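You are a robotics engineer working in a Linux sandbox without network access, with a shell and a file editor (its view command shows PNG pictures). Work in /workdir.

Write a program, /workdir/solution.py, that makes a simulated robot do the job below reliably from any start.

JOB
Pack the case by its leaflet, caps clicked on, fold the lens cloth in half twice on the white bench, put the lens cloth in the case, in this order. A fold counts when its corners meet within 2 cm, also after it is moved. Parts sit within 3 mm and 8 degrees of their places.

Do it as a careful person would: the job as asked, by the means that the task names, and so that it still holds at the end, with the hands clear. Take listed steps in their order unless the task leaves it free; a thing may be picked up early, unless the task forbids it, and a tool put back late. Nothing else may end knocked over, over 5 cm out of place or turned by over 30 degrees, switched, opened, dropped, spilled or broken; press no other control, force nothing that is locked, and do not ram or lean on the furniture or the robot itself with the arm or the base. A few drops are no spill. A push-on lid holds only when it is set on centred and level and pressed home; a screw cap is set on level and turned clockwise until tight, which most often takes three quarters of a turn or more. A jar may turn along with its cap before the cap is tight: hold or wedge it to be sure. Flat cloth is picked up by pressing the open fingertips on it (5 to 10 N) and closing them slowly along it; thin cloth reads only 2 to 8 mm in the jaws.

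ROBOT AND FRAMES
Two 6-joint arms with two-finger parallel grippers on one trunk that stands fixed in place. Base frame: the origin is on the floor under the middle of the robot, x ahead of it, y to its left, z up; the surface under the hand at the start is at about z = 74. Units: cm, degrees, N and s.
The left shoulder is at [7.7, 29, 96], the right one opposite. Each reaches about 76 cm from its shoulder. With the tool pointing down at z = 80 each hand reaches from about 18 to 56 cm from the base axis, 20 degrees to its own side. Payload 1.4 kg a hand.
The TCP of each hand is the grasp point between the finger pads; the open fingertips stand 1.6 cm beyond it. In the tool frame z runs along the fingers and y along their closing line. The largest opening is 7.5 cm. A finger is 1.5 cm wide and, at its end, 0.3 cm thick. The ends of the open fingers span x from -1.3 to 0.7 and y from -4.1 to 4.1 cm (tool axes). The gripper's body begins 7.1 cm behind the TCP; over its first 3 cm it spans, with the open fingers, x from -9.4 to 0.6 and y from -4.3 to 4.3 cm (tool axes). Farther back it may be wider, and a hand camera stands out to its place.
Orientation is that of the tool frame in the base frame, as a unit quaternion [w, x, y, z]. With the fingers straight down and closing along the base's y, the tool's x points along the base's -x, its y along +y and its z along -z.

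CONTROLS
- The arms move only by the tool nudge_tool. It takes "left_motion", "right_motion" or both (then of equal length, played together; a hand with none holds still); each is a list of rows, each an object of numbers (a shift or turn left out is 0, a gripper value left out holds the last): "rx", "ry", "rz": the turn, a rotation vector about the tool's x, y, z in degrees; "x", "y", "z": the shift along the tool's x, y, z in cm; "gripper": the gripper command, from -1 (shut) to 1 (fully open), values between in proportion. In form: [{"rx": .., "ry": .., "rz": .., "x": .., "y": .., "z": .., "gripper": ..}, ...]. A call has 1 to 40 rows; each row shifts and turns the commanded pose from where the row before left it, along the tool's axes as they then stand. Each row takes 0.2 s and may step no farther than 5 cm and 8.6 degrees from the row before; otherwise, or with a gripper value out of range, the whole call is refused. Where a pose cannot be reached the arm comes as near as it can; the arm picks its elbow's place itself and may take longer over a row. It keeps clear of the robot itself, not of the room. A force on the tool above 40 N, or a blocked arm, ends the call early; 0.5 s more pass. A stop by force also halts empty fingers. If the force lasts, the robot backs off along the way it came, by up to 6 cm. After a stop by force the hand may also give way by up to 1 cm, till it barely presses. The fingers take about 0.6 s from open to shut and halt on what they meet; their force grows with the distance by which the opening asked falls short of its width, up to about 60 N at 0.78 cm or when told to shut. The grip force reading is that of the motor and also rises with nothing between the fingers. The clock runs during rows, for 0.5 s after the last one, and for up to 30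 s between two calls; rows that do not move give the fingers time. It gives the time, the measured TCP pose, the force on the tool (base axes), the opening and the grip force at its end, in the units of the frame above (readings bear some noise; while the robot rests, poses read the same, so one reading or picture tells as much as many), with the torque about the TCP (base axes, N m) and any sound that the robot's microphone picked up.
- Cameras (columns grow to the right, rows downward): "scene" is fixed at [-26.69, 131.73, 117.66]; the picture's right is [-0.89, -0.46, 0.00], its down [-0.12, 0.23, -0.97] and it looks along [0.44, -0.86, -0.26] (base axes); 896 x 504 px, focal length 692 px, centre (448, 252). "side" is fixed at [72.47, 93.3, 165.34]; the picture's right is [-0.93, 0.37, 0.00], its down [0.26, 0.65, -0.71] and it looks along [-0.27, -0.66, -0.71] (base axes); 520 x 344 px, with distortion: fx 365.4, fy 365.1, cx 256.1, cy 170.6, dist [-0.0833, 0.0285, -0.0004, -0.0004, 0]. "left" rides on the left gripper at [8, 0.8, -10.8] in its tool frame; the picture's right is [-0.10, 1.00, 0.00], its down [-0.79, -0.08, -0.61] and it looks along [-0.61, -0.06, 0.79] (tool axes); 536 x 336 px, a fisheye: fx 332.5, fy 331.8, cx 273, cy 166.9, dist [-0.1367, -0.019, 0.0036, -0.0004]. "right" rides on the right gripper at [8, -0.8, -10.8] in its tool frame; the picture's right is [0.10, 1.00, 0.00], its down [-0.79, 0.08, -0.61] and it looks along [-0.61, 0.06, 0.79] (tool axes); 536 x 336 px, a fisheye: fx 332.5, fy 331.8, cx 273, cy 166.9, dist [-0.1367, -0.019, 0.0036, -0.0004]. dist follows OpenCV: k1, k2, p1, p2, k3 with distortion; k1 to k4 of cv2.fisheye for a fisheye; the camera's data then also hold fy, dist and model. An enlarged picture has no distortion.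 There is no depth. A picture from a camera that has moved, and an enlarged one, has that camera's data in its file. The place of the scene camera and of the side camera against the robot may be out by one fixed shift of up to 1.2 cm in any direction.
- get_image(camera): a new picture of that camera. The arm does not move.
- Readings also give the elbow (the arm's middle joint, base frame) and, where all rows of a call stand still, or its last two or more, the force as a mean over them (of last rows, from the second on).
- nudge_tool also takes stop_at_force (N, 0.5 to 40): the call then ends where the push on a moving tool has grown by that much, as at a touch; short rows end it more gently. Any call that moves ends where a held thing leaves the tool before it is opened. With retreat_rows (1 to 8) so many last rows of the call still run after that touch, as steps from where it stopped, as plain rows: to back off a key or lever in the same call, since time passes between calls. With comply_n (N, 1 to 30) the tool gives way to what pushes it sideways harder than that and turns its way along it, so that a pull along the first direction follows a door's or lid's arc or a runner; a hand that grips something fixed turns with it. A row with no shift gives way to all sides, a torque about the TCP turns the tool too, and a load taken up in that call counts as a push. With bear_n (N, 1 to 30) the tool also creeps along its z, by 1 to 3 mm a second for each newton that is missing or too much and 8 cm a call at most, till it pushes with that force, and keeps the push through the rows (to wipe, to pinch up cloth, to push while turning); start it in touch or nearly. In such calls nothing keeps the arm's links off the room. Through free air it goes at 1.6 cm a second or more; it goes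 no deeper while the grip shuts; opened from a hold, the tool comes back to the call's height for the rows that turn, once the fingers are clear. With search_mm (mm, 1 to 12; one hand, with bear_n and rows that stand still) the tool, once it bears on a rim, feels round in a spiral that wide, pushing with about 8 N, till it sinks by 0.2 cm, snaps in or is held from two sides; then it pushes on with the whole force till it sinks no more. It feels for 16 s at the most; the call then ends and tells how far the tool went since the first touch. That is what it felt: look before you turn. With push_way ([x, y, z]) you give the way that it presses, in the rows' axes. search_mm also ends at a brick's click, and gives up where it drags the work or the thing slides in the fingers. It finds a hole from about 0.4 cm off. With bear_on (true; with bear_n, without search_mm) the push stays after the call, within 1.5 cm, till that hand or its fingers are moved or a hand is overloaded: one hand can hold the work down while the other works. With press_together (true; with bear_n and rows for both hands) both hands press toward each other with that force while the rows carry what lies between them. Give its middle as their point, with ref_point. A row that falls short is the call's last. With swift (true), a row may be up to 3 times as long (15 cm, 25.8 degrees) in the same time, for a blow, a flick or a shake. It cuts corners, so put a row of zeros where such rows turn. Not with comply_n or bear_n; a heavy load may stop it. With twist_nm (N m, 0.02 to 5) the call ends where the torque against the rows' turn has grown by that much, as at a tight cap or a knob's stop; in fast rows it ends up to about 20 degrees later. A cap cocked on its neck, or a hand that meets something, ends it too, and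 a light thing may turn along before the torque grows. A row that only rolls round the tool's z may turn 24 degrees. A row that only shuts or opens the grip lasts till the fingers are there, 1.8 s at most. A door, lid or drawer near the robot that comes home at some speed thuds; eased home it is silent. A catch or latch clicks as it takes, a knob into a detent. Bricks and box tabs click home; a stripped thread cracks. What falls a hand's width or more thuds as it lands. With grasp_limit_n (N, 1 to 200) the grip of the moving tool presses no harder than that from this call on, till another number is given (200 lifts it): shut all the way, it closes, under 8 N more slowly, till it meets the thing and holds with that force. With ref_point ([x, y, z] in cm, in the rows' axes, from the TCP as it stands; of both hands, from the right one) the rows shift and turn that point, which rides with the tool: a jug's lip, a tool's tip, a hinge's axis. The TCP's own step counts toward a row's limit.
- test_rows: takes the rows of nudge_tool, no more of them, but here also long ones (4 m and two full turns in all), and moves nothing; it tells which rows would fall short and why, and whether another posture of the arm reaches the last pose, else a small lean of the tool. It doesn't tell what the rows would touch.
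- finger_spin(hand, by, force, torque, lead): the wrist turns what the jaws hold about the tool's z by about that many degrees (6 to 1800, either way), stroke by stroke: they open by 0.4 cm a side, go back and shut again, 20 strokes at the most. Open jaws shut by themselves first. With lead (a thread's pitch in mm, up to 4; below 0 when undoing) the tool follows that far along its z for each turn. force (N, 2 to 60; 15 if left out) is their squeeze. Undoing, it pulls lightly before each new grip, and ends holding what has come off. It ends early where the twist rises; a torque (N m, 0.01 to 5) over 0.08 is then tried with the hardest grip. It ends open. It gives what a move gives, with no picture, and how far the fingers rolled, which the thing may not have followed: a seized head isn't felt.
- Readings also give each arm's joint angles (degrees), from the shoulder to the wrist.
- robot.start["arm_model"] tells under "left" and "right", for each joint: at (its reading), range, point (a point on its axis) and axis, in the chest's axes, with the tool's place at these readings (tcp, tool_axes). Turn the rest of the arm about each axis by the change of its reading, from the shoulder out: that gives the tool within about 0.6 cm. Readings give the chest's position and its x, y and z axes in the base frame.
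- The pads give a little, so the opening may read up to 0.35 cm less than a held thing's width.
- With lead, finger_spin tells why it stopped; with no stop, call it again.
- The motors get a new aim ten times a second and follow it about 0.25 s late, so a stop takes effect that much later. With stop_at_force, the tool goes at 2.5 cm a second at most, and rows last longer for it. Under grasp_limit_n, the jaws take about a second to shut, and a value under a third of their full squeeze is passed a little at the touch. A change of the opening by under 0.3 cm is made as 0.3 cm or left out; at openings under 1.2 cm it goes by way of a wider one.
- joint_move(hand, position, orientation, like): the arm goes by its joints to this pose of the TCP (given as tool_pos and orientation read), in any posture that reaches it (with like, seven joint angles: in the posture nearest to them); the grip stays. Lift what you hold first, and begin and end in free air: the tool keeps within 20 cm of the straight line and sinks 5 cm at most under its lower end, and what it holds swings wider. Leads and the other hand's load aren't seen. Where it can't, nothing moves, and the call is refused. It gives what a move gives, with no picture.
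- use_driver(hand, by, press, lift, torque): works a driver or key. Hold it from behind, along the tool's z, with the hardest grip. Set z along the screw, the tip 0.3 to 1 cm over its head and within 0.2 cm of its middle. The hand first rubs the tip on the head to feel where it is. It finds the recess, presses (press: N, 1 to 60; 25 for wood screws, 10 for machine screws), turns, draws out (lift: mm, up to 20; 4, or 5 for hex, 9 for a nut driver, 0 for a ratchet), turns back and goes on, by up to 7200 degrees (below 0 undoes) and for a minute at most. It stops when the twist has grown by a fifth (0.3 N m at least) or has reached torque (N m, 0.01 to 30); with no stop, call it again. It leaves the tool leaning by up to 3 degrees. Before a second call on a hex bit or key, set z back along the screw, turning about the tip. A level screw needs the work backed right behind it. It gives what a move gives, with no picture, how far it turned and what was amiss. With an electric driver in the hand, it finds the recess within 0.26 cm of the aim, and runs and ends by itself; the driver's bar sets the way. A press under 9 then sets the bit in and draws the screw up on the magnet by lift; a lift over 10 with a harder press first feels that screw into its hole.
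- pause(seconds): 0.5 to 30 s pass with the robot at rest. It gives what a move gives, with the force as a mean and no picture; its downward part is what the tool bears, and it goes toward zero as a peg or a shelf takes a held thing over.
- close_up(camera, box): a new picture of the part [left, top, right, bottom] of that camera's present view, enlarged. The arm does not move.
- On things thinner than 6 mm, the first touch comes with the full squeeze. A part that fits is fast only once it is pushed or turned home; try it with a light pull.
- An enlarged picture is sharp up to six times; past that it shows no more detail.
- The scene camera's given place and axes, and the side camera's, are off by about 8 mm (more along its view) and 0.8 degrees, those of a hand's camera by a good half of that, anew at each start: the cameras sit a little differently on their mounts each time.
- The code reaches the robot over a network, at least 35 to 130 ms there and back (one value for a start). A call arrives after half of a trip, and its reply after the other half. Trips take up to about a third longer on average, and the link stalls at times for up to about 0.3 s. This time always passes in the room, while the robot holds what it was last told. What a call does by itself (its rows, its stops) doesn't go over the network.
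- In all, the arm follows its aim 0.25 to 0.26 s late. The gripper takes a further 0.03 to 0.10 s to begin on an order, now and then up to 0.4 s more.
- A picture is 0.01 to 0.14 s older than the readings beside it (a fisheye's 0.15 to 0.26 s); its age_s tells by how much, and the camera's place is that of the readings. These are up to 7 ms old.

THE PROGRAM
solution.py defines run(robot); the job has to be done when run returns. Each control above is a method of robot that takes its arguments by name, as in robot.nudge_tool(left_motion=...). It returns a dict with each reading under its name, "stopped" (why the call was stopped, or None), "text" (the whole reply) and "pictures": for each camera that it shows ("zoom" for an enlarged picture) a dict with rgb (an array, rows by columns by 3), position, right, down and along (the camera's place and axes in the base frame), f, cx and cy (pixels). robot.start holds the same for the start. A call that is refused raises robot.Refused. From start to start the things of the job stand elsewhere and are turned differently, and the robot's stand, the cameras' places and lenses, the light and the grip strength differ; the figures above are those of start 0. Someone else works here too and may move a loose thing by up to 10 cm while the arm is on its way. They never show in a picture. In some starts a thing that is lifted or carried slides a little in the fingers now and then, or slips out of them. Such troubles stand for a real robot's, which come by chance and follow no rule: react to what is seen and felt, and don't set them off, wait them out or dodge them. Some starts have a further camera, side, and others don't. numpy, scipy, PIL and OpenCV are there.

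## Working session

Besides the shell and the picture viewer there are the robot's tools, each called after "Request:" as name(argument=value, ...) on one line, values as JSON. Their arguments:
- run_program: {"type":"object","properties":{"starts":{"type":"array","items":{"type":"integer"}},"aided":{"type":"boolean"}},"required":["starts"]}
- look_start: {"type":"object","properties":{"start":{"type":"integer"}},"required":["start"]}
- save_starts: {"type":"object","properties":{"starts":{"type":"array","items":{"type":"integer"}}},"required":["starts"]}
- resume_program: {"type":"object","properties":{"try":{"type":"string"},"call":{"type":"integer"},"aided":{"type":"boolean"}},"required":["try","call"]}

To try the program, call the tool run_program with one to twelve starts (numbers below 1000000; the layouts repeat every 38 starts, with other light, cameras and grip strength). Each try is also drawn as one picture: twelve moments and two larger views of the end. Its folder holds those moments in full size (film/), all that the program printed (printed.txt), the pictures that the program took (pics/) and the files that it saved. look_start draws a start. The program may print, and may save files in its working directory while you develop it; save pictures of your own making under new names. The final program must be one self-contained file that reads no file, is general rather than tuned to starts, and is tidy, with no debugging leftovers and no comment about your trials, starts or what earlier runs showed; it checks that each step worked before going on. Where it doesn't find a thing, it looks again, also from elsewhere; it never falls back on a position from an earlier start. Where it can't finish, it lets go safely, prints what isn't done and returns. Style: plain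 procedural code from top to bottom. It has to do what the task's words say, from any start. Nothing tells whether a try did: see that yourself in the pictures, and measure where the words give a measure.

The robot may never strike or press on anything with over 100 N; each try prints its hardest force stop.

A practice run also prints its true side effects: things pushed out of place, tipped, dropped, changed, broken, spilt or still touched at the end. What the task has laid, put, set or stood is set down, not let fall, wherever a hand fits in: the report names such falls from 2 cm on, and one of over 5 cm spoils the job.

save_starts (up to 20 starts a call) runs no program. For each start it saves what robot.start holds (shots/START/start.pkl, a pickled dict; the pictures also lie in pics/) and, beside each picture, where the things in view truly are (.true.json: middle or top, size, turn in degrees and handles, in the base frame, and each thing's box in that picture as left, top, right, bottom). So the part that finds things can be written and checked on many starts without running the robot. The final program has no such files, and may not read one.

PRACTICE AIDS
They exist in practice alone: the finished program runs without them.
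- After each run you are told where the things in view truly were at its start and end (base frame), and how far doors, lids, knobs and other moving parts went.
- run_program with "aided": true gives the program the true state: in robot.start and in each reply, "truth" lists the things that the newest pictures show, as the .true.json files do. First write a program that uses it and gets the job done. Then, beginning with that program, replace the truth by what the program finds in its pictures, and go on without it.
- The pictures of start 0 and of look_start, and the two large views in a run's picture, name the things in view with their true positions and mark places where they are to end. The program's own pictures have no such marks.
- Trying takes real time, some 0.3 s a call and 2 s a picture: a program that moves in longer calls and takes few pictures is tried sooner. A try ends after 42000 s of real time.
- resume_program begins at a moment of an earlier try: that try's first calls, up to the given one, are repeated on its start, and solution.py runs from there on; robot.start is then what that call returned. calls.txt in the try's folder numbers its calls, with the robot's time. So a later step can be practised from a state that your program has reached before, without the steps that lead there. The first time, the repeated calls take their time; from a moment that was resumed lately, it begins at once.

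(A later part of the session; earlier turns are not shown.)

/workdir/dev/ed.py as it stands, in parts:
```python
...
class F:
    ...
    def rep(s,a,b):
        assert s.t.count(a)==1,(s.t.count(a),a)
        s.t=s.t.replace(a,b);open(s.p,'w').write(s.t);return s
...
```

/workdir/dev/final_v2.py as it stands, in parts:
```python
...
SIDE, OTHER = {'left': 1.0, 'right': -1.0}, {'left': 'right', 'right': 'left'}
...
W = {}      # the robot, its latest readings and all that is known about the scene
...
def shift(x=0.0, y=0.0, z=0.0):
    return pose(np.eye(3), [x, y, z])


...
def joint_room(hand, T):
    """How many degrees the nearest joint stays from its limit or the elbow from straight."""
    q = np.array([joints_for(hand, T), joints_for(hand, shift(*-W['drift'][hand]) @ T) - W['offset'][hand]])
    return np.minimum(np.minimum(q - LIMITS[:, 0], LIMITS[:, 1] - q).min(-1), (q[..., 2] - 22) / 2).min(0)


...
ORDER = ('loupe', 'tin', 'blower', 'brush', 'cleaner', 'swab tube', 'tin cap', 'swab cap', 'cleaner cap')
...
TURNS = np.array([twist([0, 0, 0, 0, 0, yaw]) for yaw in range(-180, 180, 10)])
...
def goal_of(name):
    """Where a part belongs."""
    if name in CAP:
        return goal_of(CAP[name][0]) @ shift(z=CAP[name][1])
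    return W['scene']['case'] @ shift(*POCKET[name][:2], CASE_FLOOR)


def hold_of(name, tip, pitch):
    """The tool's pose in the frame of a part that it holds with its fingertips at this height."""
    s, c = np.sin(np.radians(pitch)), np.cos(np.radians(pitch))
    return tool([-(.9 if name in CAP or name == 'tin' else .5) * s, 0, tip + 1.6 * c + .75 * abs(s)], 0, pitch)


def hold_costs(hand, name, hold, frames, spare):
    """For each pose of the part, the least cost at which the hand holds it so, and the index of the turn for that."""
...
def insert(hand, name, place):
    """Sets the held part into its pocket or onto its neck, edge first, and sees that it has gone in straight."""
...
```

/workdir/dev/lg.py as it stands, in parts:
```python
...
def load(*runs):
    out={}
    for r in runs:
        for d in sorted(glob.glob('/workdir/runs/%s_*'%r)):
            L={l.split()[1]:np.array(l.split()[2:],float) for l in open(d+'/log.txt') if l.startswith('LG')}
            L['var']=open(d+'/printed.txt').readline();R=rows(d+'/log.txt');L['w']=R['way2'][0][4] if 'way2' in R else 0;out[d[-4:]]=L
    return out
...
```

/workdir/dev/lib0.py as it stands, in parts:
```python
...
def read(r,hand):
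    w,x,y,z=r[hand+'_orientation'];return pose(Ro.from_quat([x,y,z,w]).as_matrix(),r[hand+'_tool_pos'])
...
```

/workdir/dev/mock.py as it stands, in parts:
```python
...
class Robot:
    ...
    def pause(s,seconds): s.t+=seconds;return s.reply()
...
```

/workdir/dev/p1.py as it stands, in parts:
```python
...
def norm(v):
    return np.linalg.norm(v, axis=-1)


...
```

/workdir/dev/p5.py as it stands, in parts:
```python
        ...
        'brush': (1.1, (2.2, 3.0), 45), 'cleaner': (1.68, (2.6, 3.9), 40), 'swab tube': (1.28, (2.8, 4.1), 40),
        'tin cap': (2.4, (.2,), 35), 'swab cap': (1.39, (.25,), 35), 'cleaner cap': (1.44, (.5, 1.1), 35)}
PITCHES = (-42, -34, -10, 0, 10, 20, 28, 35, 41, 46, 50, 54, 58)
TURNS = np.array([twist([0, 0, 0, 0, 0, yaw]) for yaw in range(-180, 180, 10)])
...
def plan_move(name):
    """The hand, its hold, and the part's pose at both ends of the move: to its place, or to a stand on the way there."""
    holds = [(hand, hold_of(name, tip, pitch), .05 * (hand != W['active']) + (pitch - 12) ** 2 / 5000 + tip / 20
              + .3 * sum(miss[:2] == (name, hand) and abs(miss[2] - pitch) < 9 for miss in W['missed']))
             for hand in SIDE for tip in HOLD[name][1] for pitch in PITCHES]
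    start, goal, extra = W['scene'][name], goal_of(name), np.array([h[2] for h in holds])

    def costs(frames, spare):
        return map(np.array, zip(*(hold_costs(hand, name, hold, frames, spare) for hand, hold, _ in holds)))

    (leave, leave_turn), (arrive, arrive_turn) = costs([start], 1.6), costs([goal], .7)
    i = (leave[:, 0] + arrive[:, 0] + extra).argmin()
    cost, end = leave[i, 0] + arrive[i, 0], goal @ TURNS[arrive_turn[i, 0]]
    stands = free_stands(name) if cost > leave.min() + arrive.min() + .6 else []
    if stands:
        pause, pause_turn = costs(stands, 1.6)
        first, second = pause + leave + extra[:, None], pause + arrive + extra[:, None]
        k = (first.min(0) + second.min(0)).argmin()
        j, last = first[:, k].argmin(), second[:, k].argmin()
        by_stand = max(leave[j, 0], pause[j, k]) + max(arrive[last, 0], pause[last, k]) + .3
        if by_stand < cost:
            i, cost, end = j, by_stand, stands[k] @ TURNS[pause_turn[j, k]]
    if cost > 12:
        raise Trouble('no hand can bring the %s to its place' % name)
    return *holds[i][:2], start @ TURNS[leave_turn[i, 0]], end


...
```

View /workdir/v/a.png

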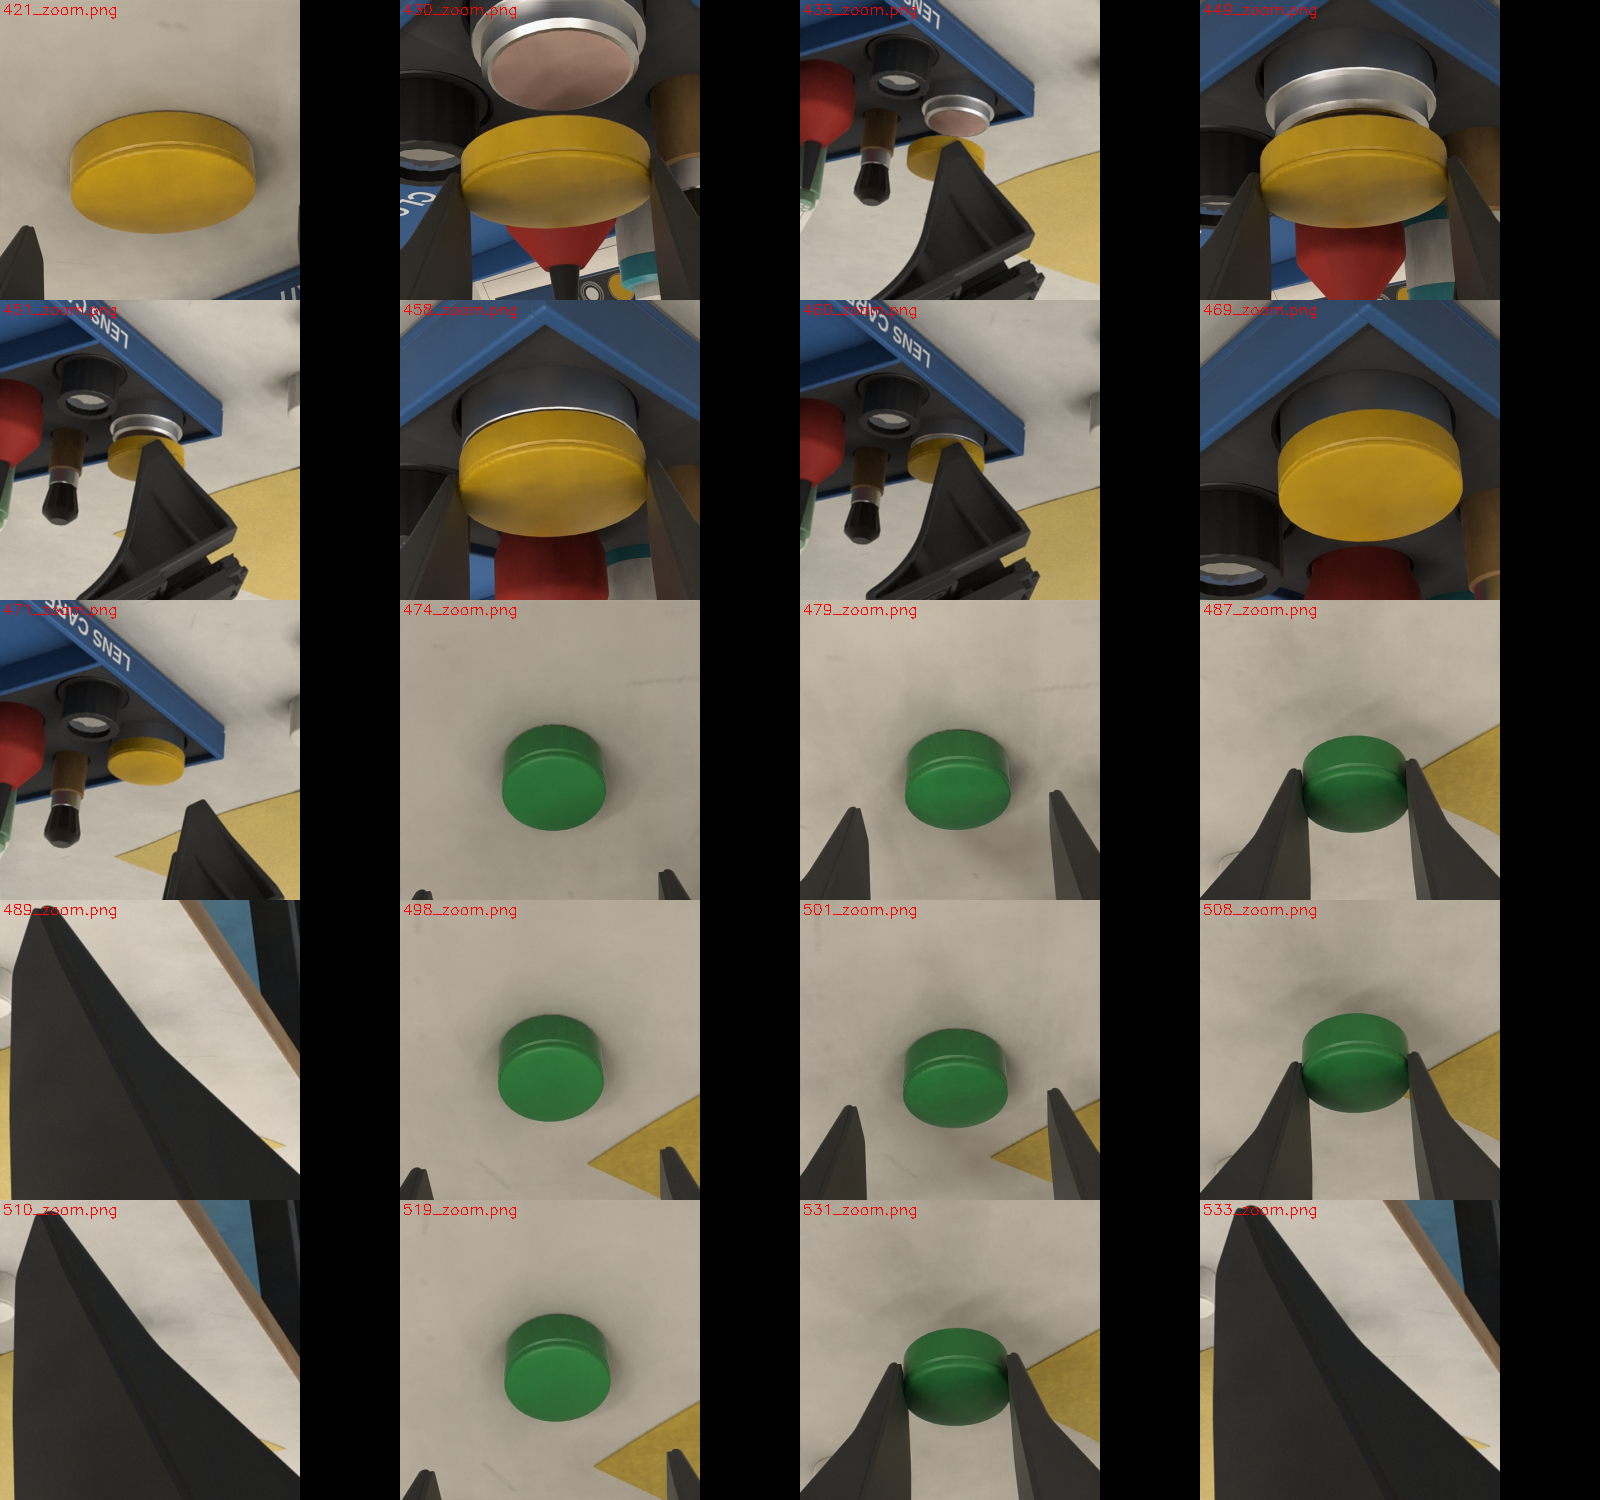

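```bash
cd /workdir/dev; cat > rc.py <<'E'
import sys;sys.path.insert(0,'/workdir')
import numpy as np
exec(open('/workdir/dev/final_v2.py').read())
np.set_printoptions(precision=1,suppress=True,linewidth=200)
for dx in (0,.5,1):
  W.update(scene={'case':shift(63+dx,-14.5,74)},offset=dict.fromkeys(SIDE,np.zeros(6)),drift=dict.fromkeys(SIDE,np.zeros(3)),active='left',missed=[],cloth=[],front=34)
  for n in ORDER[:7]: W['scene'][n]=goal_of(n)
  W['scene']['swab cap']=shift(42.7,-4.8,74);W['scene']['cleaner cap']=shift(47,1.5,74)
  for name,tips in (('swab cap',(.25,.7)),('cleaner cap',(1.1,))):
   for hand in SIDE:
    for tip in tips:
     o=[]
     for pitch in (41,46,50,54,58):
      hold=hold_of(name,tip,pitch)
      P=goal_of(name)@TURNS@hold
      o.append('%d: room %.1f arr %.1f lv %.1f'%(pitch,joint_room(hand,P).max(),hold_costs(hand,name,hold,[goal_of(name)],.7)[0][0],hold_costs(hand,name,hold,[W['scene'][name]],1.6)[0][0]))
     print(dx,name,hand,tip,' | '.join(o))
E
python3 rc.py; ls /workdir/runs/119_start4319; grep -n -i "offset\|drift" /workdir/runs/119_start4319/log.txt | tail -5 | cut -c1-250; sed -n 1,200p p4.py
```

```text
0 swab cap left 0.25 41: room -52.8 arr inf lv 0.4 | 46: room -24.6 arr inf lv 0.4 | 50: room -12.0 arr inf lv 0.4 | 54: room 1.4 arr 5.6 lv 4.6 | 58: room 9.9 arr 0.7 lv 154.0
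0 swab cap left 0.7 41: room -53.6 arr inf lv 0.1 | 46: room -25.3 arr inf lv 0.1 | 50: room -12.3 arr inf lv 0.1 | 54: room 1.0 arr 5.6 lv 1.0 | 58: room 9.8 arr 0.5 lv 34.4
0 swab cap right 0.25 41: room -29.8 arr inf lv 0.4 | 46: room -11.2 arr inf lv 0.4 | 50: room 3.4 arr 5.4 lv 0.4 | 54: room 11.3 arr 0.6 lv 4.6 | 58: room 16.0 arr 0.6 lv 154.0
0 swab cap right 0.7 41: room -30.7 arr inf lv 0.1 | 46: room -11.6 arr inf lv 0.1 | 50: room 3.0 arr 5.4 lv 0.1 | 54: room 11.1 arr 0.5 lv 1.0 | 58: room 15.9 arr 0.4 lv 34.4
0 cleaner cap left 1.1 41: room -98.8 arr inf lv 0.0 | 46: room -68.9 arr inf lv 0.0 | 50: room -46.9 arr inf lv 0.0 | 54: room -26.6 arr inf lv 0.3 | 58: room -14.1 arr inf lv 9.1
0 cleaner cap right 1.1 41: room -10.1 arr inf lv 0.0 | 46: room 7.8 arr 0.7 lv 0.0 | 50: room 14.3 arr 0.3 lv 0.0 | 54: room 18.8 arr 0.2 lv 0.3 | 58: room 22.4 arr 0.2 lv 9.1
0.5 swab cap left 0.25 41: room -59.2 arr inf lv 0.4 | 46: room -30.9 arr inf lv 0.4 | 50: room -15.0 arr inf lv 0.4 | 54: room -5.5 arr inf lv 4.6 | 58: room 7.7 arr 0.8 lv 154.0
0.5 swab cap left 0.7 41: room -60.1 arr inf lv 0.1 | 46: room -31.6 arr inf lv 0.1 | 50: room -15.3 arr inf lv 0.1 | 54: room -5.7 arr inf lv 1.0 | 58: room 7.6 arr 0.7 lv 34.4
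0.5 swab cap right 0.25 41: room -36.2 arr inf lv 0.4 | 46: room -14.3 arr inf lv 0.4 | 50: room -4.2 arr inf lv 0.4 | 54: room 9.3 arr 0.7 lv 4.6 | 58: room 14.5 arr 0.6 lv 154.0
0.5 swab cap right 0.7 41: room -37.1 arr inf lv 0.1 | 46: room -14.7 arr inf lv 0.1 | 50: room -4.5 arr inf lv 0.1 | 54: room 9.1 arr 0.6 lv 1.0 | 58: room 14.4 arr 0.4 lv 34.4
0.5 cleaner cap left 1.1 41: room -105.3 arr inf lv 0.0 | 46: room -75.2 arr inf lv 0.0 | 50: room -53.0 arr inf lv 0.0 | 54: room -32.6 arr inf lv 0.3 | 58: room -17.1 arr inf lv 9.1
0.5 cleaner cap right 1.1 41: room -13.3 arr inf lv 0.0 | 46: room 5.0 arr 5.0 lv 0.0 | 50: room 12.5 arr 0.3 lv 0.0 | 54: room 17.4 arr 0.2 lv 0.3 | 58: room 21.2 arr 0.2 lv 9.1
1 swab cap left 0.25 41: room -65.8 arr inf lv 0.4 | 46: room -37.2 arr inf lv 0.4 | 50: room -18.1 arr inf lv 0.4 | 54: room -8.5 arr inf lv 4.6 | 58: room 5.0 arr 1.1 lv 154.0
1 swab cap left 0.7 41: room -66.7 arr inf lv 0.1 | 46: room -38.0 arr inf lv 0.1 | 50: room -18.4 arr inf lv 0.1 | 54: room -8.7 arr inf lv 1.0 | 58: room 4.8 arr 1.0 lv 34.4
1 swab cap right 0.25 41: room -42.6 arr inf lv 0.4 | 46: room -17.4 arr inf lv 0.4 | 50: room -7.2 arr inf lv 0.4 | 54: room 6.9 arr 0.9 lv 4.6 | 58: room 12.9 arr 0.7 lv 154.0
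1 swab cap right 0.7 41: room -43.5 arr inf lv 0.1 | 46: room -17.8 arr inf lv 0.1 | 50: room -7.5 arr inf lv 0.1 | 54: room 6.7 arr 0.8 lv 1.0 | 58: room 12.8 arr 0.5 lv 34.4
1 cleaner cap left 1.1 41: room -111.9 arr inf lv 0.0 | 46: room -81.6 arr inf lv 0.0 | 50: room -59.2 arr inf lv 0.0 | 54: room -38.7 arr inf lv 0.3 | 58: room -20.1 arr inf lv 9.1
1 cleaner cap right 1.1 41: room -16.5 arr inf lv 0.0 | 46: room 0.6 arr inf lv 0.0 | 50: room 10.6 arr 0.4 lv 0.0 | 54: room 16.0 arr 0.3 lv 0.3 | 58: room 19.9 arr 0.2 lv 9.1
calls.txt
d.pkl
film
film.png
log.txt
pics
printed.txt
solution.py
# ---------------------------------------------------------------- finding things

FINGERTIPS = np.array([[.6, 3.98, 1.5], [.6, -3.98, 1.5]])
ON_BENCH = np.array([1.5, 1.5, .001, .001, .001, .001])     # how far the six coordinates of a standing part may be off
ANY_CASE = np.array([5, 5, 2, 5, 5, 8])
SAME_CASE = np.array([.3, .3, .2, .4, .4, .4])


def look(hand):
    return make_view(hand, W['robot'].get_image(camera=hand)['pictures'][hand])


def close_look(view, middle, radius):
    """An enlarged picture of a ball around the middle, taken from where the view was taken."""
    h, w = view['image'].shape[:2]
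    half = min(view['f'][0] * radius / norm(middle - view['camera'][:3, 3]), h / 2 - 1)
    u, v = np.clip(project(view, middle), half, [w - half, h - half])
    box = [int(u - half), int(v - half), int(u + half), int(v + half)]
    return make_view(view['hand'], W['robot'].close_up(camera=view['hand'], box=box)['pictures']['zoom'])


def usable(view, pixels):
    """Which pixels show the room rather than the hand."""
    if 'free' not in view:
        h, w = view['image'].shape[:2]
        grid = np.mgrid[1:h + 2:3, 1:w + 2:3][::-1].transpose(1, 2, 0).astype(float)
        view['free'] = ~hidden_by_hands(view, rays(view, grid), both=False)
    cell = np.clip(pixels // 3, 0, np.array(view['free'].shape[::-1]) - 1).astype(int)
    return in_picture(view, pixels) & view['free'][cell[..., 1], cell[..., 0]]


def grid_points(xs, ys, z=BENCH):
    x, y = np.meshgrid(xs, ys, indexing='ij')
    return np.stack([x.ravel(), y.ravel(), np.full(x.size, z)], 1)


def search_case(view):
    """The place and turn at which the bay, the foam and the bench around them match best."""
    bay = grid_points(np.linspace(-8, 8, 4), np.linspace(-14, 1, 4), CASE_FLOOR)
    foam = grid_points([-8.7, -3.1, 3.1, 8.5], [4.3, 9.6, 15], FOAM_TOP)
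    around = np.array([[x, y, 0] for x in (-12, 0, 12) for y in (-19, -7, 7, 19) if x or abs(y) > 9])
    colours = np.array([COLOUR['blue']] * len(bay) + [COLOUR['foam']] * len(foam) + [(1, 1, 1)] * len(around))
    places, best = grid_points(np.arange(32, 82, 1.2), np.arange(-55, 35, 1.2)), []
    for yaw in range(-30, 31, 10):
        pixels = project(view, places[:, None] + np.vstack([bay, foam, around]) @ rot([0, 0, yaw]).T)
        score = ((likeness(sample(view['image'], pixels), colours) - .4) * usable(view, pixels)).sum(1)
        best.append((score.max() - abs(yaw) / 20, pose(rot([0, 0, yaw]), places[score.argmax()])))
    return max(best, key=lambda entry: entry[0])[1]


def see_case(view):
    """The case as this view shows it, with the weight matrix of that pose; None if it is not seen well."""
    for attempt in range(2):
        if attempt or 'case' in W['scene']:
            guess = search_case(view) if attempt else W['scene']['case']
            T, share, count, information = fit([view], 'case', guess, ANY_CASE, (3, 3, 2, 1, .5, .3, .15, .15))
            if share > .55 and share * count > 90:
                return T, information
    return None


def align(views, held=()):
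    """Takes out what is left of the arm's error in views from one pose, by the case and what is in it; tells whether that worked.

    What the hand holds moves along with it.
    """
    def correct(change):
        for view in views:
            view['tool'], view['camera'] = change @ view['tool'], change @ view['camera']
        for name in held:
            W['scene'][name] = change @ W['scene'][name]

    case, best = W['scene']['case'], (.4, views[0]['tool'])
    packed = [name for name in SHAPE if seated(name) and name not in held]
    for wide in ((1, .6), (3, 2, 1.2, .6)):
        first = views[0]['tool']
        for reaches in (wide, (.4, .2, .15)):
            T, share, count, _ = fit(views, 'case', case, SAME_CASE, reaches, packed)
            correct(case @ inv(T))
        if share > best[0] and count > 60:
            best = share, views[0]['tool']
        correct(first @ inv(views[0]['tool']))
        if best[0] > .5:
            break
    correct(best[1] @ inv(first))
    return best[0] > .4


def see_fingertips(views):
    """Pixels of the two open fingertips: the ends of what stays dark in all of a hand's views."""
    bright = cv2.GaussianBlur(np.max([np.minimum(v['image'].max(2), .8) for v in views], 0), (0, 0), .6)
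    dark = cv2.resize(bright, None, fx=4, fy=4, interpolation=cv2.INTER_CUBIC) < .55
    labels = cv2.connectedComponents(dark.astype(np.uint8))[1]
    tips = []
    for tip in FINGERTIPS:
        u, v = (4 * project(views[0], apply(views[0]['tool'], tip + [0, tip[1] / 5, -3.5]))).astype(int)
        left = max(u - 200, 0)
        near = labels[v - 40:v + 40, left:u + 200]
        rows, columns = np.nonzero(labels[:, left:u + 200] == np.bincount(near[near > 0], minlength=1).argmax())
        tips.append([(left + columns[rows < rows.min() + 6].mean() + .5) / 4 - .5, rows.min() / 4 - .5])
    return np.array(tips)


def calibrate(sightings, tips):
    """Finds the joints' errors, the cameras' mounts and the case's place that best explain the sightings."""
    prior = np.r_[np.tile([.5, .8, 1, 4, 2.5, 2.5, 2, 1.2, .8, .6, .4, .6, .4, .4, .4], 2), 50, 50, 30]
    roots = [np.linalg.cholesky(np.linalg.inv(np.linalg.inv(information + 1e-6 * np.eye(6))
                                              + np.diag([.08] * 3 + [.2] * 3) ** 2)).T for _, _, information in sightings]
    first, home = W['scene']['case'], joints_for('left', tool([32, 13, 96]))

    def misfits(x):
        groups = []
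        for hand, part in zip(SIDE, x[:30].reshape(2, 15)):
            W['offset'][hand], W['drift'][hand], W['mount'][hand] = part[:6], part[6:9], twist(part[9:])
            near_home = forward(hand, home + part[:6])[:3, 3] + part[6:9] - forward(hand, home)[:3, 3]
            groups.append(np.r_[near_home / .6, 0, 0, 0])
        W['scene']['case'] = first @ twist(np.r_[x[30:32], 0, 0, 0, x[32]])
        for (view, seen, _), root in zip(sightings, roots):
            place_view(view)
            groups.append(root @ between(seen, inv(view['camera']) @ W['scene']['case']))
        for view, pixels in tips:
            place_view(view)
            groups.append(np.r_[(project(view, apply(view['tool'], FINGERTIPS)) - pixels).ravel() / 1.5, 0, 0])
        return np.array(groups)

    x = np.zeros(33)
    for turn in range(7 if tips else 3):
        r = misfits(x)
        J = np.stack([(misfits(x + d) - r) / .01 for d in .01 * np.eye(33)], -1).reshape(-1, 33)
        weight = np.repeat(1 / (1 + (turn > 1) * (r * r).sum(1) / 25), 6)
        x = x - np.linalg.solve(J.T @ (J * weight[:, None]) + np.diag(prior ** -2), J.T @ (weight * r.ravel()) + x / prior ** 2)
    return norm(misfits(x))


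def part_score(view, name, places, axis):
    """How much the view looks like the part with its foot at each place, and how much of it is in sight there."""
    shape, (a, b, _), colours = SHAPE[name], bands(name), band_colours(name, axis)
    eye = view['camera'][:3, 3] - places - axis * height_of(name) / 2
    up, aside = unit(eye) @ axis[:, None], unit(np.cross(axis, eye))
    out, toward = np.sqrt(abs(1 - up * up)), np.cross(aside, axis)

    def spots(z, r, angle):
        return (places[:, None] + (r * np.cos(angle))[..., None] * toward[:, None]
                + (r * np.sin(angle))[..., None] * aside[:, None] + z[..., None] * axis)

    z, r = (shape[1:] + shape[:-1]).T / 2
    area = norm(np.diff(shape, axis=0)) * r
    band = np.repeat(np.flatnonzero((area > .06 * area.sum()) & (a > -.5)), 3)
    angle = np.resize([-1, 0, 1], len(band)) * np.where(a[band] > .5, .8, 2.1)
    pixels = project(view, spots(z[band], r[band], angle))
    weight = area[band] * np.maximum(a[band] * np.cos(angle) * out + b[band] * up, 0) * np.where(a[band] > .5, 1, 1.8)
    free = weight * usable(view, pixels)
    inside = (likeness(sample(view['image'], pixels), colours[band]) * free).sum(1) / (free.sum(1) + 1e-6)

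    angle = np.arange(12) * np.pi / 6 + np.pi / 12
    rise, wide = -np.cos(angle) * out, np.hypot(np.cos(angle) * up, np.sin(angle))
    outer = (rise[..., None] * shape[:, 0] + wide[..., None] * shape[:, 1]).argmax(-1)
    rim = spots(shape[outer, 0], shape[outer, 1], np.arctan2(np.sin(angle), np.cos(angle) * up))
    normal = spots(rise, wide, np.arctan2(np.sin(angle), np.cos(angle) * up)) - places[:, None]
    pixels = project(view, rim + np.array([-.3, .3])[:, None, None, None] * normal)
    step = np.minimum(norm(np.diff(sample(view['image'], pixels), axis=0)[0]) / .25, 1)
    seen = usable(view, pixels).all(0)
    outline = (step * seen).sum(1) / (seen.sum(1) + 1e-6)
    return inside * outline, free.sum(1) / weight.sum(1) * seen.mean(1) * np.minimum(1, 35 / norm(eye)) ** 2


def combined_score(views, name, places, axis=np.array([0, 0, 1])):
    total, sight = np.zeros(len(places)), np.zeros(len(places))
    for view in views:
        near = usable(view, project(view, places + 1.5 * axis)) & (norm(places - view['camera'][:3, 3]) < 55)
        if near.any():
            score, share = part_score(view, name, places[near], axis)
            total[near] += score * share
            sight[near] += share
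    return total / (sight + .1)


def ground_places(step=.4):
    """Points of the bench and of the case on which a loose part could rest."""
    places = grid_points(np.arange(-32, 16, step), np.arange(-41, 55, step), 0)
    inside = (abs(places[:, :2]) < CASE_HALF).all(1)
    places[inside, 2] = np.where(places[inside, 1] < FOAM_MIDDLE[1] - FOAM_HALF[1], CASE_FLOOR, FOAM_TOP)
    places = apply(W['scene']['case'], places)
    return places[places[:, 0] > 15]


def vacant(places, radius):
    """Which of the places have no known part within the radius."""
    return np.all([norm(places[:, :2] - T[:2, 3]) > SHAPE[name][0, 1] + radius - .3
                   for name, T in W['scene'].items() if name in SHAPE] + [np.ones(len(places))], 0)


def find_parts(views):
    """Puts the parts into the scene that the views show standing on the bench, the plainest first."""
    places = ground_places()
    places = places[floor_under(places, 1) == BENCH]
    scores = {name: combined_score(views, name, places) for name in SHAPE}
    while scores:
        scores = {name: score * vacant(places, SHAPE[name][0, 1]) for name, score in scores.items()}
        name = max(scores, key=lambda n: scores[n].max())
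```

```bash
cd /workdir/dev; cat > tl.py <<'E'
import json,glob,numpy as np,sys,cv2
# timeline of zoom pictures: dominant part colour, camera place and tool pitch
d='/workdir/runs/'+sys.argv[1]
for f in sorted(glob.glob(d+'/pics/*t.json'),key=lambda f:int(f.split('/')[-1].split('_')[0])):
    n=int(f.split('/')[-1].split('_')[0])
    if not int(sys.argv[2])<=n<=int(sys.argv[3]): continue
    j=json.load(open(f));z=.79*np.array(j['along'])-.61*np.array(j['down'])
    if j['position'][2]>100: continue
    print(f.split('/')[-1][:-5],'%.0f %.0f %.1f p%.0f'%(*j['position'],np.degrees(np.arccos(-z[2]/np.linalg.norm(z)))),end=' | ')
print()
E
python3 tl.py 122_start4440 430 700; echo; python3 tl.py 122_start4414 430 1200
```

```text
438_right 47 -11 85.7 p38 | 450_right 46 -10 84.1 p41 | 463_right 47 -10 83.6 p38 | 475_right 44 -12 87.4 p38 | 480_right 32 -30 78.7 p56 | 483_right 32 -26 76.6 p56 | 490_right 56 -7 85.8 p58 | 503_right 56 -7 83.6 p61 | 511_right 57 -6 83.8 p58 | 525_right 56 -7 84.1 p60 | 531_right 56 -7 84.2 p60 | 539_right 57 -6 83.8 p58 | 549_right 56 -7 84.0 p60 | 558_right 56 -6 83.6 p58 | 570_right 52 -8 86.2 p57 | 575_right 33 -7 80.8 p54 | 580_right 36 -4 79.0 p54 | 588_right 56 -13 89.7 p54 | 604_right 55 -14 85.3 p56 | 614_right 56 -13 85.2 p53 | 625_right 53 -15 88.2 p52 | 652_right 49 -1 85.8 p43 | 656_left 51 29 91.2 p12 | 694_right 38 -1 87.6 p33 | 697_left 38 41 86.8 p32 | 

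432_right 57 -16 83.0 p50 | 447_right 57 -16 82.2 p53 | 454_right 58 -16 81.6 p56 | 459_right 50 -0 81.1 p53 | 480_right 44 -4 86.2 p51 | 485_right 50 0 81.8 p52 | 492_right 58 -16 84.0 p51 | 510_right 58 -16 83.0 p50 | 521_right 58 -16 81.2 p54 | 529_right 58 -16 82.6 p52 | 544_right 58 -16 82.4 p53 | 549_right 58 -16 82.2 p55 | 568_right 58 -16 81.2 p58 | 574_right 58 -16 81.3 p58 | 585_right 58 -16 81.2 p57 | 596_right 58 -16 81.1 p58 | 614_right 58 -16 81.1 p58 | 625_right 51 -0 82.3 p55 | 645_right 44 -4 86.7 p51 | 651_right 50 -0 82.0 p51 | 659_right 58 -16 84.5 p50 | 670_right 58 -16 83.5 p49 | 678_right 58 -16 81.2 p53 | 685_right 52 -19 86.0 p53 | 691_right 28 -29 84.8 p51 | 694_right 32 -29 81.8 p51 | 702_right 57 -7 85.8 p52 | 721_right 56 -8 83.3 p50 | 733_right 56 -8 83.3 p49 | 741_right 56 -8 83.6 p50 | 758_right 56 -8 81.4 p51 | 765_right 52 -10 85.0 p51 | 770_right 32 -20 84.4 p35 | 773_right 35 -19 81.5 p35 | 783_right 48 -12 86.5 p34 | 792_right 47 -12 84.1 p38 | 806_right 47 -11 84.1 p34 | 817_right 45 -13 87.9 p35 | 829_right 27 -20 79.8 p50 | 832_right 30 -17 77.7 p51 | 838_right 56 -8 86.8 p51 | 854_right 56 -8 84.0 p54 | 859_right 56 -8 84.0 p55 | 871_right 52 -10 86.4 p55 | 877_right 30 -10 81.1 p51 | 881_right 32 -8 78.8 p50 | 890_right 56 -14 89.2 p50 | 906_right 56 -14 85.2 p54 | 915_right 56 -14 84.8 p51 | 925_right 56 -15 85.7 p53 | 933_right 56 -15 85.4 p54 | 943_right 56 -14 84.6 p50 | 954_right 53 -15 87.5 p50 | 992_right 51 -3 85.2 p41 | 996_left 52 29 91.4 p16 | 1033_right 38 -3 87.5 p31 | 1036_left 44 39 87.8 p30 | 1054_left 46 35 82.9 p40 | 1055_right 42 -1 84.0 p36 | 1059_left 50 38 84.4 p39 | 1061_left 52 38 82.2 p39 | 1063_left 55 37 81.3 p39 | 1064_right 49 1 79.7 p45 | 1105_right 32 6 89.3 p25 | 1128_right 41 -26 91.6 p15 | 
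```

```bash
cd /workdir/dev; python3 - <<'E'
from ed import F
f=F('p5.py')
f.rep("'swab cap': (1.39, (.25,), 35)","'swab cap': (1.39, (.25, .55), 35)")
f.rep("46, 50, 54, 58)","46, 50, 52, 54, 58)")
f.rep("        if by_stand < cost:\n","        if max(by_stand, arrive[last, 0] + pause[last, k] + .3) < cost:\n")
E
git diff 2>/dev/null | head -1; grep -n "by_stand\|PITCHES =\|.25, .55" p5.py; cat ed.py; cat stg.py sf.py sw.py; python3 stg.py 120 121; python3 sf.py 120 121; python3 sw.py 119
```

```text
9:        'tin cap': (2.4, (.2,), 35), 'swab cap': (1.39, (.25, .55), 35), 'cleaner cap': (1.44, (.5, 1.1), 35)}
10:PITCHES = (-42, -34, -10, 0, 10, 20, 28, 35, 41, 46, 50, 52, 54, 58)
69:        by_stand = max(leave[j, 0], pause[j, k]) + max(arrive[last, 0], pause[last, k]) + .3
70:        if max(by_stand, arrive[last, 0] + pause[last, k] + .3) < cost:
71:            i, cost, end = j, by_stand, stands[k] @ TURNS[pause_turn[j, k]]
import sys
class F:
    def __init__(s,p): s.p='/workdir/dev/'+p;s.t=open(s.p).read()
    def rep(s,a,b):
        assert s.t.count(a)==1,(s.t.count(a),a)
        s.t=s.t.replace(a,b);open(s.p,'w').write(s.t);return s
    def fn(s,name,new):
        a=s.t.index('def %s('%name);b=s.t.find('\n\n\n',a);b=len(s.t) if b<0 else b
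        s.t=s.t[:a]+new.strip('\n')+(s.t[b:] or '\n');open(s.p,'w').write(s.t)
    def add(s,new): s.t=s.t.rstrip('\n')+'\n\n\n'+new.strip('\n')+'\n\n\n';open(s.p,'w').write(s.t)
"""per-stage corner mismatches: python3 stg.py run [run..]"""
import sys,glob,re,numpy as np
def rows(f):
    out={}
    for l in open(f):
        m=re.match(r'(\w+)\s+u \[(.*?)\] v \[(.*?)\] z \[(.*?)\] max (\S+) w (\S+) (\S+)(?: \[(.*?)\])?',l)
        if m: out.setdefault(m[1],[]).append([np.array(m[i].split(),float) for i in (2,3,4)]+[float(m[5]),float(m[6]),float(m[7]),np.array((m[8] or '0 0 0').split(),float)])
    return out
def f(*a): return ' '.join(('%+.1f'%x).replace('0.','.') if abs(x)<.95 else '%+.1f'%x for x in a)
if __name__=='__main__':
  for r in sys.argv[1:]:
    for d in sorted(glob.glob('/workdir/runs/%s_*'%r)):
        try: R=rows(d+'/log.txt')
        except Exception: continue
        s=d.split('/')[-1].replace('_start',':')
        for t in ('strip','shut2','way2'):
            if t in R: u,v,z,*o=R[t][-1 if t=='shut2' else 0];s+=' |%s %s'%(t[:2],f(u[0]-u[3],v[0]-v[3]))+(' n %s'%f(v[1]-v[2]) if t=='strip' else ' z %.1f %.1f w %.2f %.2f'%(z[1],z[2],o[1],o[2]) if t=='shut2' else '')
        for t in ('rel2','end2'):
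            if t in R:
                u,v,z,m,*o=R[t][0];s+=' |%s 03 %s 12 %s P %s z %.1f %.1f = %.1f'%(t[:3],f(u[0]-u[3],v[0]-v[3]),f(u[1]-u[2],v[1]-v[2]),f((u[1]+u[2]-u[0]-u[3])/2,(v[1]+v[2]-v[0]-v[3])/2),z[1],z[2],m) if t=='rel2' else ' > %.1f'%m
        print(s)
from stg import *
np.set_printoptions(precision=2,suppress=True,linewidth=170)
def P(x): u,v,z=x[:3];return np.array([(u[1]+u[2]-u[0]-u[3])/2,(v[1]+v[2]-v[0]-v[3])/2])
X=[]
for r in sys.argv[1:]:
    for d in sorted(glob.glob('/workdir/runs/%s_*'%r)):
        try: R=rows(d+'/log.txt');la,sh,ld,st,re_=R['landed2'][-1],R['shut2'][-1],R['laid2'][-1],R['stroked2'][-1],R['rel2'][-1]
        except Exception: continue
        if re_[3]>2.6: continue
        ins=float(re.findall(r'aim far .* (\S+)\n',open(d+'/log.txt').read())[-1])
        a=la[6][:2]-[min(la[0][1:3]),max(la[1][1:3])];a2=sh[6][:2]-[min(la[0][1:3]),max(la[1][1:3])];b=ld[6][:2]-[max(ld[0][[0,3]]),max(ld[1][[0,3]])]
        X.append(np.r_[a,a2,ins,b,ld[1][0]-ld[1][3],la[1][1]-la[1][2],P(st),P(re_),st[0][1]-st[0][0],re_[0][1]-re_[0][0],re_[0][3]-st[0][3],st[3],re_[3]]);print(d[-13:],f(*X[-1]))
X=np.array(X);print('au av a2u a2v ins bu bv g n Pst Pst Prel Prel 1-0st 1-0rel slide maxst maxrel');print(X.mean(0));print(X.std(0));print(np.corrcoef(X.T)[[11,12]])
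from stg import *
def Q(x): u,v,z=x[:3];return np.array([(u[1]+u[2]-u[0]-u[3])/2,(v[1]+v[2]-v[0]-v[3])/2,u[1]-u[2],v[1]-v[2],u[0]-u[3],v[0]-v[3],z[1]-z[3],z[2]-z[3]])
out=[]
for r in sys.argv[1:]:
    for d in sorted(glob.glob('/workdir/runs/%s_*'%r)):
        try: R=rows(d+'/log.txt');S=[R['rel2'][-1],R['nipped'][0],R['left'][0],R['nipped'][1],R['left'][1]]
        except Exception: continue
        if S[0][3]<3: out.append(np.diff([Q(x) for x in S],axis=0))
out=np.array(out);np.set_printoptions(precision=2,suppress=True,linewidth=150);print(len(out),'Pu Pv d dv e ev z1 z2')
for t,m,s in zip(('nip1','drag1','nip2','drag2'),out.mean(0),out.std(0)): print(t,m,s)
120:4336 |st +.4 +.3 n -.3 |sh +.4 +.4 z 0.2 0.1 w 0.39 0.31 |wa +.3 +.3 |rel 03 +.6 +.4 12 +.0 +.2 P +.7 -.8 z 1.2 1.5 = 1.8
120:4339 |st +.7 -.2 n -.2 |sh +.1 +.8 z 0.9 0.7 w 0.43 0.45 |wa +.3 +1.1 |rel 03 +.8 +.8 12 +1.1 -.3 P +.5 +1.1 z 1.2 1.5 = 2.3
120:4341 |st +.3 +.3 n -.1 |sh +.2 +.4 z 0.3 0.0 w 0.47 0.43 |wa +.1 +.4 |rel 03 +.3 +.5 12 +.6 -.3 P -.3 +.5 z 1.2 1.5 = 1.7
120:4343 |st +.5 -.3 n -.2 |sh +.3 +.1 z 1.1 0.1 w 0.40 0.45 |wa +.2 +.2 |rel 03 +.4 +.2 12 +.5 -.6 P -.8 -.3 z 0.6 0.9 = 1.5
120:4348 |st +.5 -.1 n -.1 |sh +.0 +.7 z 3.2 0.1 w 0.28 0.42 |wa +.0 +.8 |rel 03 +.5 +.7 12 +1.7 -.2 P -.1 +.2 z 0.5 1.4 = 1.9
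120:4354 |st +.3 +.4 n -.1 |sh +.2 +.5 z 0.2 0.1 w 0.46 0.48 |wa +.3 +.5 |rel 03 +.9 +.5 12 +.8 -.3 P +.5 +.4 z 1.0 1.3 = 1.7
120:4358 |st +.5 +.2 n +.0 |sh +.1 +.7 z 0.7 0.0 w 0.45 0.42 |wa +.0 +.7 |rel 03 +.9 +.7 12 +1.0 -.4 P +.3 -.0 z 0.9 1.3 = 1.4
120:4360 |st +.3 +.7 n -.1 |sh +.1 +.8 z 0.7 0.2 w 0.54 0.45 |wa +.1 +.7 |rel 03 +.5 +.8 12 +.8 -.3 P -.2 +.6 z 1.2 1.4 = 1.7
120:4362 |st +.4 -.1 n -.2 |sh +.2 +.0 z 0.4 0.0 w 0.45 0.45 |wa +.1 +.2 |rel 03 +.5 +.3 12 +.5 -.1 P +.6 +.3 z 1.2 1.4 = 1.6
120:4363 |st +.4 -.4 n -.4 |sh +.4 -.2 z 0.3 0.0 w 0.46 0.82 |wa +.2 -.2 |rel 03 +.3 -.2 12 +.2 -.3 P +.1 +.8 z 0.9 1.4 = 1.6
120:4365 |st +.3 +.3 n -.1 |sh +.3 +.4 z 0.4 0.1 w 0.44 0.40 |wa +.3 +.4 |rel 03 +.7 +.5 12 +.8 -.2 P -.6 -.1 z 1.1 1.2 = 1.7
120:4366 |st +.7 -.3 n -.1 |sh -.7 +1.2 z 0.9 0.2 w 0.37 0.48 |wa -.8 +1.1 |rel 03 -.4 +1.2 12 +1.1 -.6 P -.3 +.6 z 0.9 1.1 = 2.1
121:4374 |st +.5 +.3 n +.1 |sh +.3 +.3 z 0.9 0.3 w 0.46 0.44 |wa +.4 +.3 |rel 03 +.6 +.4 12 +.3 -.3 P +1.5 -.5 z 1.0 1.2 = 2.1
121:4377 |st +.3 +.2 n -.3 |sh +.3 +.3 z 0.3 0.1 w 0.42 0.39 |wa +.4 +.4 |rel 03 +1.0 +.3 12 +.5 +.0 P +.2 -.7 z 1.3 1.4 = 1.7
121:4379 |st +.4 +.8 n +.2 |sh +.3 +.8 z 0.7 0.0 w 0.41 0.44 |wa +.3 +.8 |rel 03 +.6 +.8 12 +1.0 -.1 P -.1 +.8 z 0.9 1.4 = 1.8
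121:4381 |st +.6 +.2 n -.2 |sh +.5 +.2 z 0.4 0.1 w 0.49 0.46 |wa +.4 +.2 |rel 03 +.5 +.2 12 +.1 -.2 P +.2 +.1 z 1.0 1.0 = 1.0
121:4386 |st +.3 +.5 n +.1 |sh +.3 +.6 z 0.6 0.1 w 0.48 0.44 |wa +.1 +.7 |rel 03 +.6 +.8 12 +.9 -.4 P -.3 +.3 z 1.0 1.3 = 1.6
121:4392 |st +.5 +.2 n -.2 |sh +.4 +.5 z 0.9 0.9 w 0.46 0.41 |wa +.3 +.9 |rel 03 +.7 +.8 12 +.9 -.6 P +.3 +.8 z 1.5 0.9 = 2.1
121:4396 |st +.5 +.0 n -.0 |sh +.5 +.1 z 0.7 0.1 w 0.47 0.43 |wa +.4 +.1 |rel 03 +.9 +.2 12 +.7 -.2 P +.5 -.6 z 0.9 1.1 = 1.6
121:4398 |st +.3 +.6 n -.0 |sh +.3 +.6 z 0.2 0.0 w 0.46 0.42 |wa +.3 +.5 |rel 03 +.7 +.6 12 +1.2 -.3 P +.2 -.2 z 1.1 1.6 = 1.6
121:4400 |st +.1 +.2 n -.5 |sh +.0 +.3 z 0.4 0.1 w 0.48 0.44 |wa +.0 +.3 |rel 03 +.3 +.3 12 +.6 -.3 P -.0 +.3 z 1.1 1.4 = 1.4
121:4401 |st +.7 -.1 n -.1 |sh +.2 +.2 z 1.5 0.3 w 0.32 0.40 |wa +.3 +.3 |rel 03 +.3 +.3 12 +.0 -1.0 P -1.0 -.0 z 1.3 1.5 = 1.7
121:4403 |st +.5 -.1 n -.3 |sh +.4 +.0 z 0.7 0.4 w 0.42 0.43 |wa +.2 +.1 |rel 03 +.2 +.3 12 +.7 -.1 P +.3 +.1 z 1.2 1.3 = 1.4
121:4407 |st +.2 +.8 n -.2 |sh +.1 +.8 z 0.2 0.0 w 0.47 0.45 |wa +.1 +.8 |rel 03 +.7 +.8 12 +.8 -.3 P +.1 +.5 z 1.0 1.3 = 1.6
120_start4336 -.4 -2.4 +1.8 -2.6 +2.9 -4.0 -2.9 +.5 -.3 +.7 -.8 +.7 -.8 +.4 +.4 +.7 +1.7 +1.8
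120_start4339 +.5 -1.7 +3.0 -1.8 +2.8 -4.1 -1.4 +1.1 -.2 +.2 +1.1 +.5 +1.1 +.5 +.6 +1.5 +2.4 +2.3
120_start4341 +.9 -2.0 +3.1 -2.4 +3.0 -3.1 -3.0 +.5 +.0 -.5 +.6 -.3 +.5 -.1 -.1 +.8 +2.0 +1.7
120_start4343 +1.3 -1.0 +3.5 -1.4 +3.2 -2.4 -1.6 +.2 -.2 -1.2 -.3 -.8 -.3 -.8 -.8 +2.6 +2.1 +1.5
120_start4348 +.4 -2.0 +2.3 -2.1 +2.8 -3.9 -2.1 +.7 -.1 -.2 +.2 -.1 +.2 +.5 +.5 +2.1 +2.1 +1.9
120_start4354 +.6 -1.0 +3.4 -1.3 +3.1 -3.4 -1.0 +.6 -.1 +.1 +.6 +.5 +.4 +.3 +.4 +.8 +1.6 +1.7
120_start4358 +.4 -2.8 +2.6 -3.0 +2.9 -3.1 -3.2 +.7 +.0 +.2 -.1 +.3 -.0 +.4 +.3 +1.2 +1.4 +1.4
120_start4360 +.5 -2.0 +2.8 -2.2 +2.8 -3.6 -2.4 +.8 -.1 -.2 +.5 -.2 +.6 +.1 +.0 +.0 +1.7 +1.7
120_start4362 -.0 -2.2 +2.3 -2.4 +3.1 -3.8 -2.5 +.3 -.2 +.5 +.3 +.6 +.3 +.6 +.6 +1.3 +1.6 +1.6
120_start4363 +.8 -2.0 +3.1 -2.2 +3.0 -3.1 -2.3 -.2 -.4 -.5 +.9 +.1 +.8 -.2 +.0 +.4 +2.0 +1.6
120_start4365 +.6 -2.3 +3.0 -2.6 +2.9 -3.3 -2.5 +.4 -.1 -.6 +.0 -.6 -.1 -.4 -.5 +1.7 +1.8 +1.7
120_start4366 +.1 -1.9 +2.8 -2.0 +2.9 -3.9 -2.6 +1.1 -.7 -.7 +.7 -.3 +.6 +.5 +.4 +2.2 +2.7 +2.1
121_start4374 +.7 -2.5 +5.4 -2.7 +3.1 -3.6 -2.8 +.4 +.1 +1.3 -.4 +1.5 -.5 +1.2 +1.3 +.1 +2.0 +2.1
121_start4377 +.5 -2.0 +3.4 -2.3 +3.2 -3.4 -2.3 +.4 -.3 +.1 -.6 +.2 -.7 +.0 +.0 +.7 +1.6 +1.7
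121_start4379 +.4 -2.2 +3.1 -2.4 +2.8 -3.3 -2.4 +.9 +.2 -.2 +.7 -.1 +.8 +.1 +.1 +.7 +1.7 +1.8
121_start4381 +.4 -1.9 +2.9 -2.5 +3.2 -3.7 -2.4 +.3 -.2 -.1 +.2 +.2 +.1 +.0 +.0 +.5 +1.1 +1.0
121_start4386 +.1 -2.4 +2.3 -2.6 +2.9 -3.8 -2.7 +.7 +.1 -.3 +.4 -.3 +.3 -.1 -.1 +1.1 +1.6 +1.6
121_start4392 +.7 -1.2 +3.0 -1.7 +3.3 -3.4 -1.7 +1.0 -.2 +.1 +.9 +.3 +.8 +.4 +.4 +1.7 +2.0 +2.1
121_start4396 +.1 -2.4 +2.9 -2.6 +2.9 -3.3 -3.0 +.3 -.0 +.4 -.5 +.5 -.6 +.4 +.4 +.4 +1.6 +1.6
121_start4398 +.4 -2.4 +3.5 -2.9 +3.1 -3.3 -3.0 +.8 -.0 +.1 -.1 +.2 -.2 +.4 +.5 +1.1 +1.7 +1.6
121_start4400 +.3 -2.0 +3.1 -2.3 +2.9 -3.5 -2.2 +.2 -.5 -.3 +.4 -.0 +.3 +.0 +.1 +1.4 +1.5 +1.4
121_start4401 +1.1 -2.1 +4.1 -2.5 +3.2 -2.9 -3.0 +.3 -.5 -1.0 -.0 -1.0 -.0 -1.2 -1.1 +.0 +1.8 +1.7
121_start4403 +.9 -3.2 +3.4 -3.5 +3.2 -2.9 -3.6 +.1 -.3 -.0 +.2 +.3 +.1 +.4 +.5 +.0 +1.4 +1.4
121_start4407 +.1 -1.8 +2.8 -2.3 +3.1 -4.0 -2.2 +.9 -.2 +.0 +.5 +.1 +.5 +.2 +.2 +1.7 +1.6 +1.6
au av a2u a2v ins bu bv g n Pst Pst Prel Prel 1-0st 1-0rel slide maxst maxrel
[ 0.47 -2.06  3.07 -2.35  3.01 -3.45 -2.45  0.54 -0.18 -0.09  0.21  0.09  0.15  0.15  0.17  1.03  1.78  1.69]
[0.37 0.49 0.68 0.48 0.15 0.41 0.59 0.33 0.21 0.54 0.49 0.5  0.5  0.48 0.48 0.72 0.33 0.27]
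[[-0.41 -0.24  0.15 -0.2   0.05 -0.43 -0.04  0.04  0.29  0.97 -0.16  1.   -0.22  0.85  0.89 -0.32 -0.18  0.2 ]
 [ 0.12  0.34 -0.2   0.37 -0.23 -0.2   0.41  0.4  -0.09 -0.28  0.99 -0.22  1.   -0.    0.01  0.2   0.32  0.25]]
8 Pu Pv d dv e ev z1 z2
nip1 [-0.08  0.11  0.23 -0.    0.07  0.   -0.02  0.07] [0.2  0.13 0.28 0.07 0.13 0.09 0.14 0.11]
drag1 [-0.04  0.01  0.05  0.   -0.06  0.04  0.04 -0.06] [0.08 0.11 0.07 0.1  0.07 0.1  0.09 0.07]
nip2 [-0.05  0.03  0.   -0.    0.03 -0.02 -0.01  0.  ] [0.04 0.12 0.09 0.1  0.08 0.1  0.09 0.09]
drag2 [-0.09 -0.21  0.11 -0.06 -0.01 -0.14  0.04  0.  ] [0.17 0.31 0.06 0.1  0.18 0.16 0.09 0.05]
```

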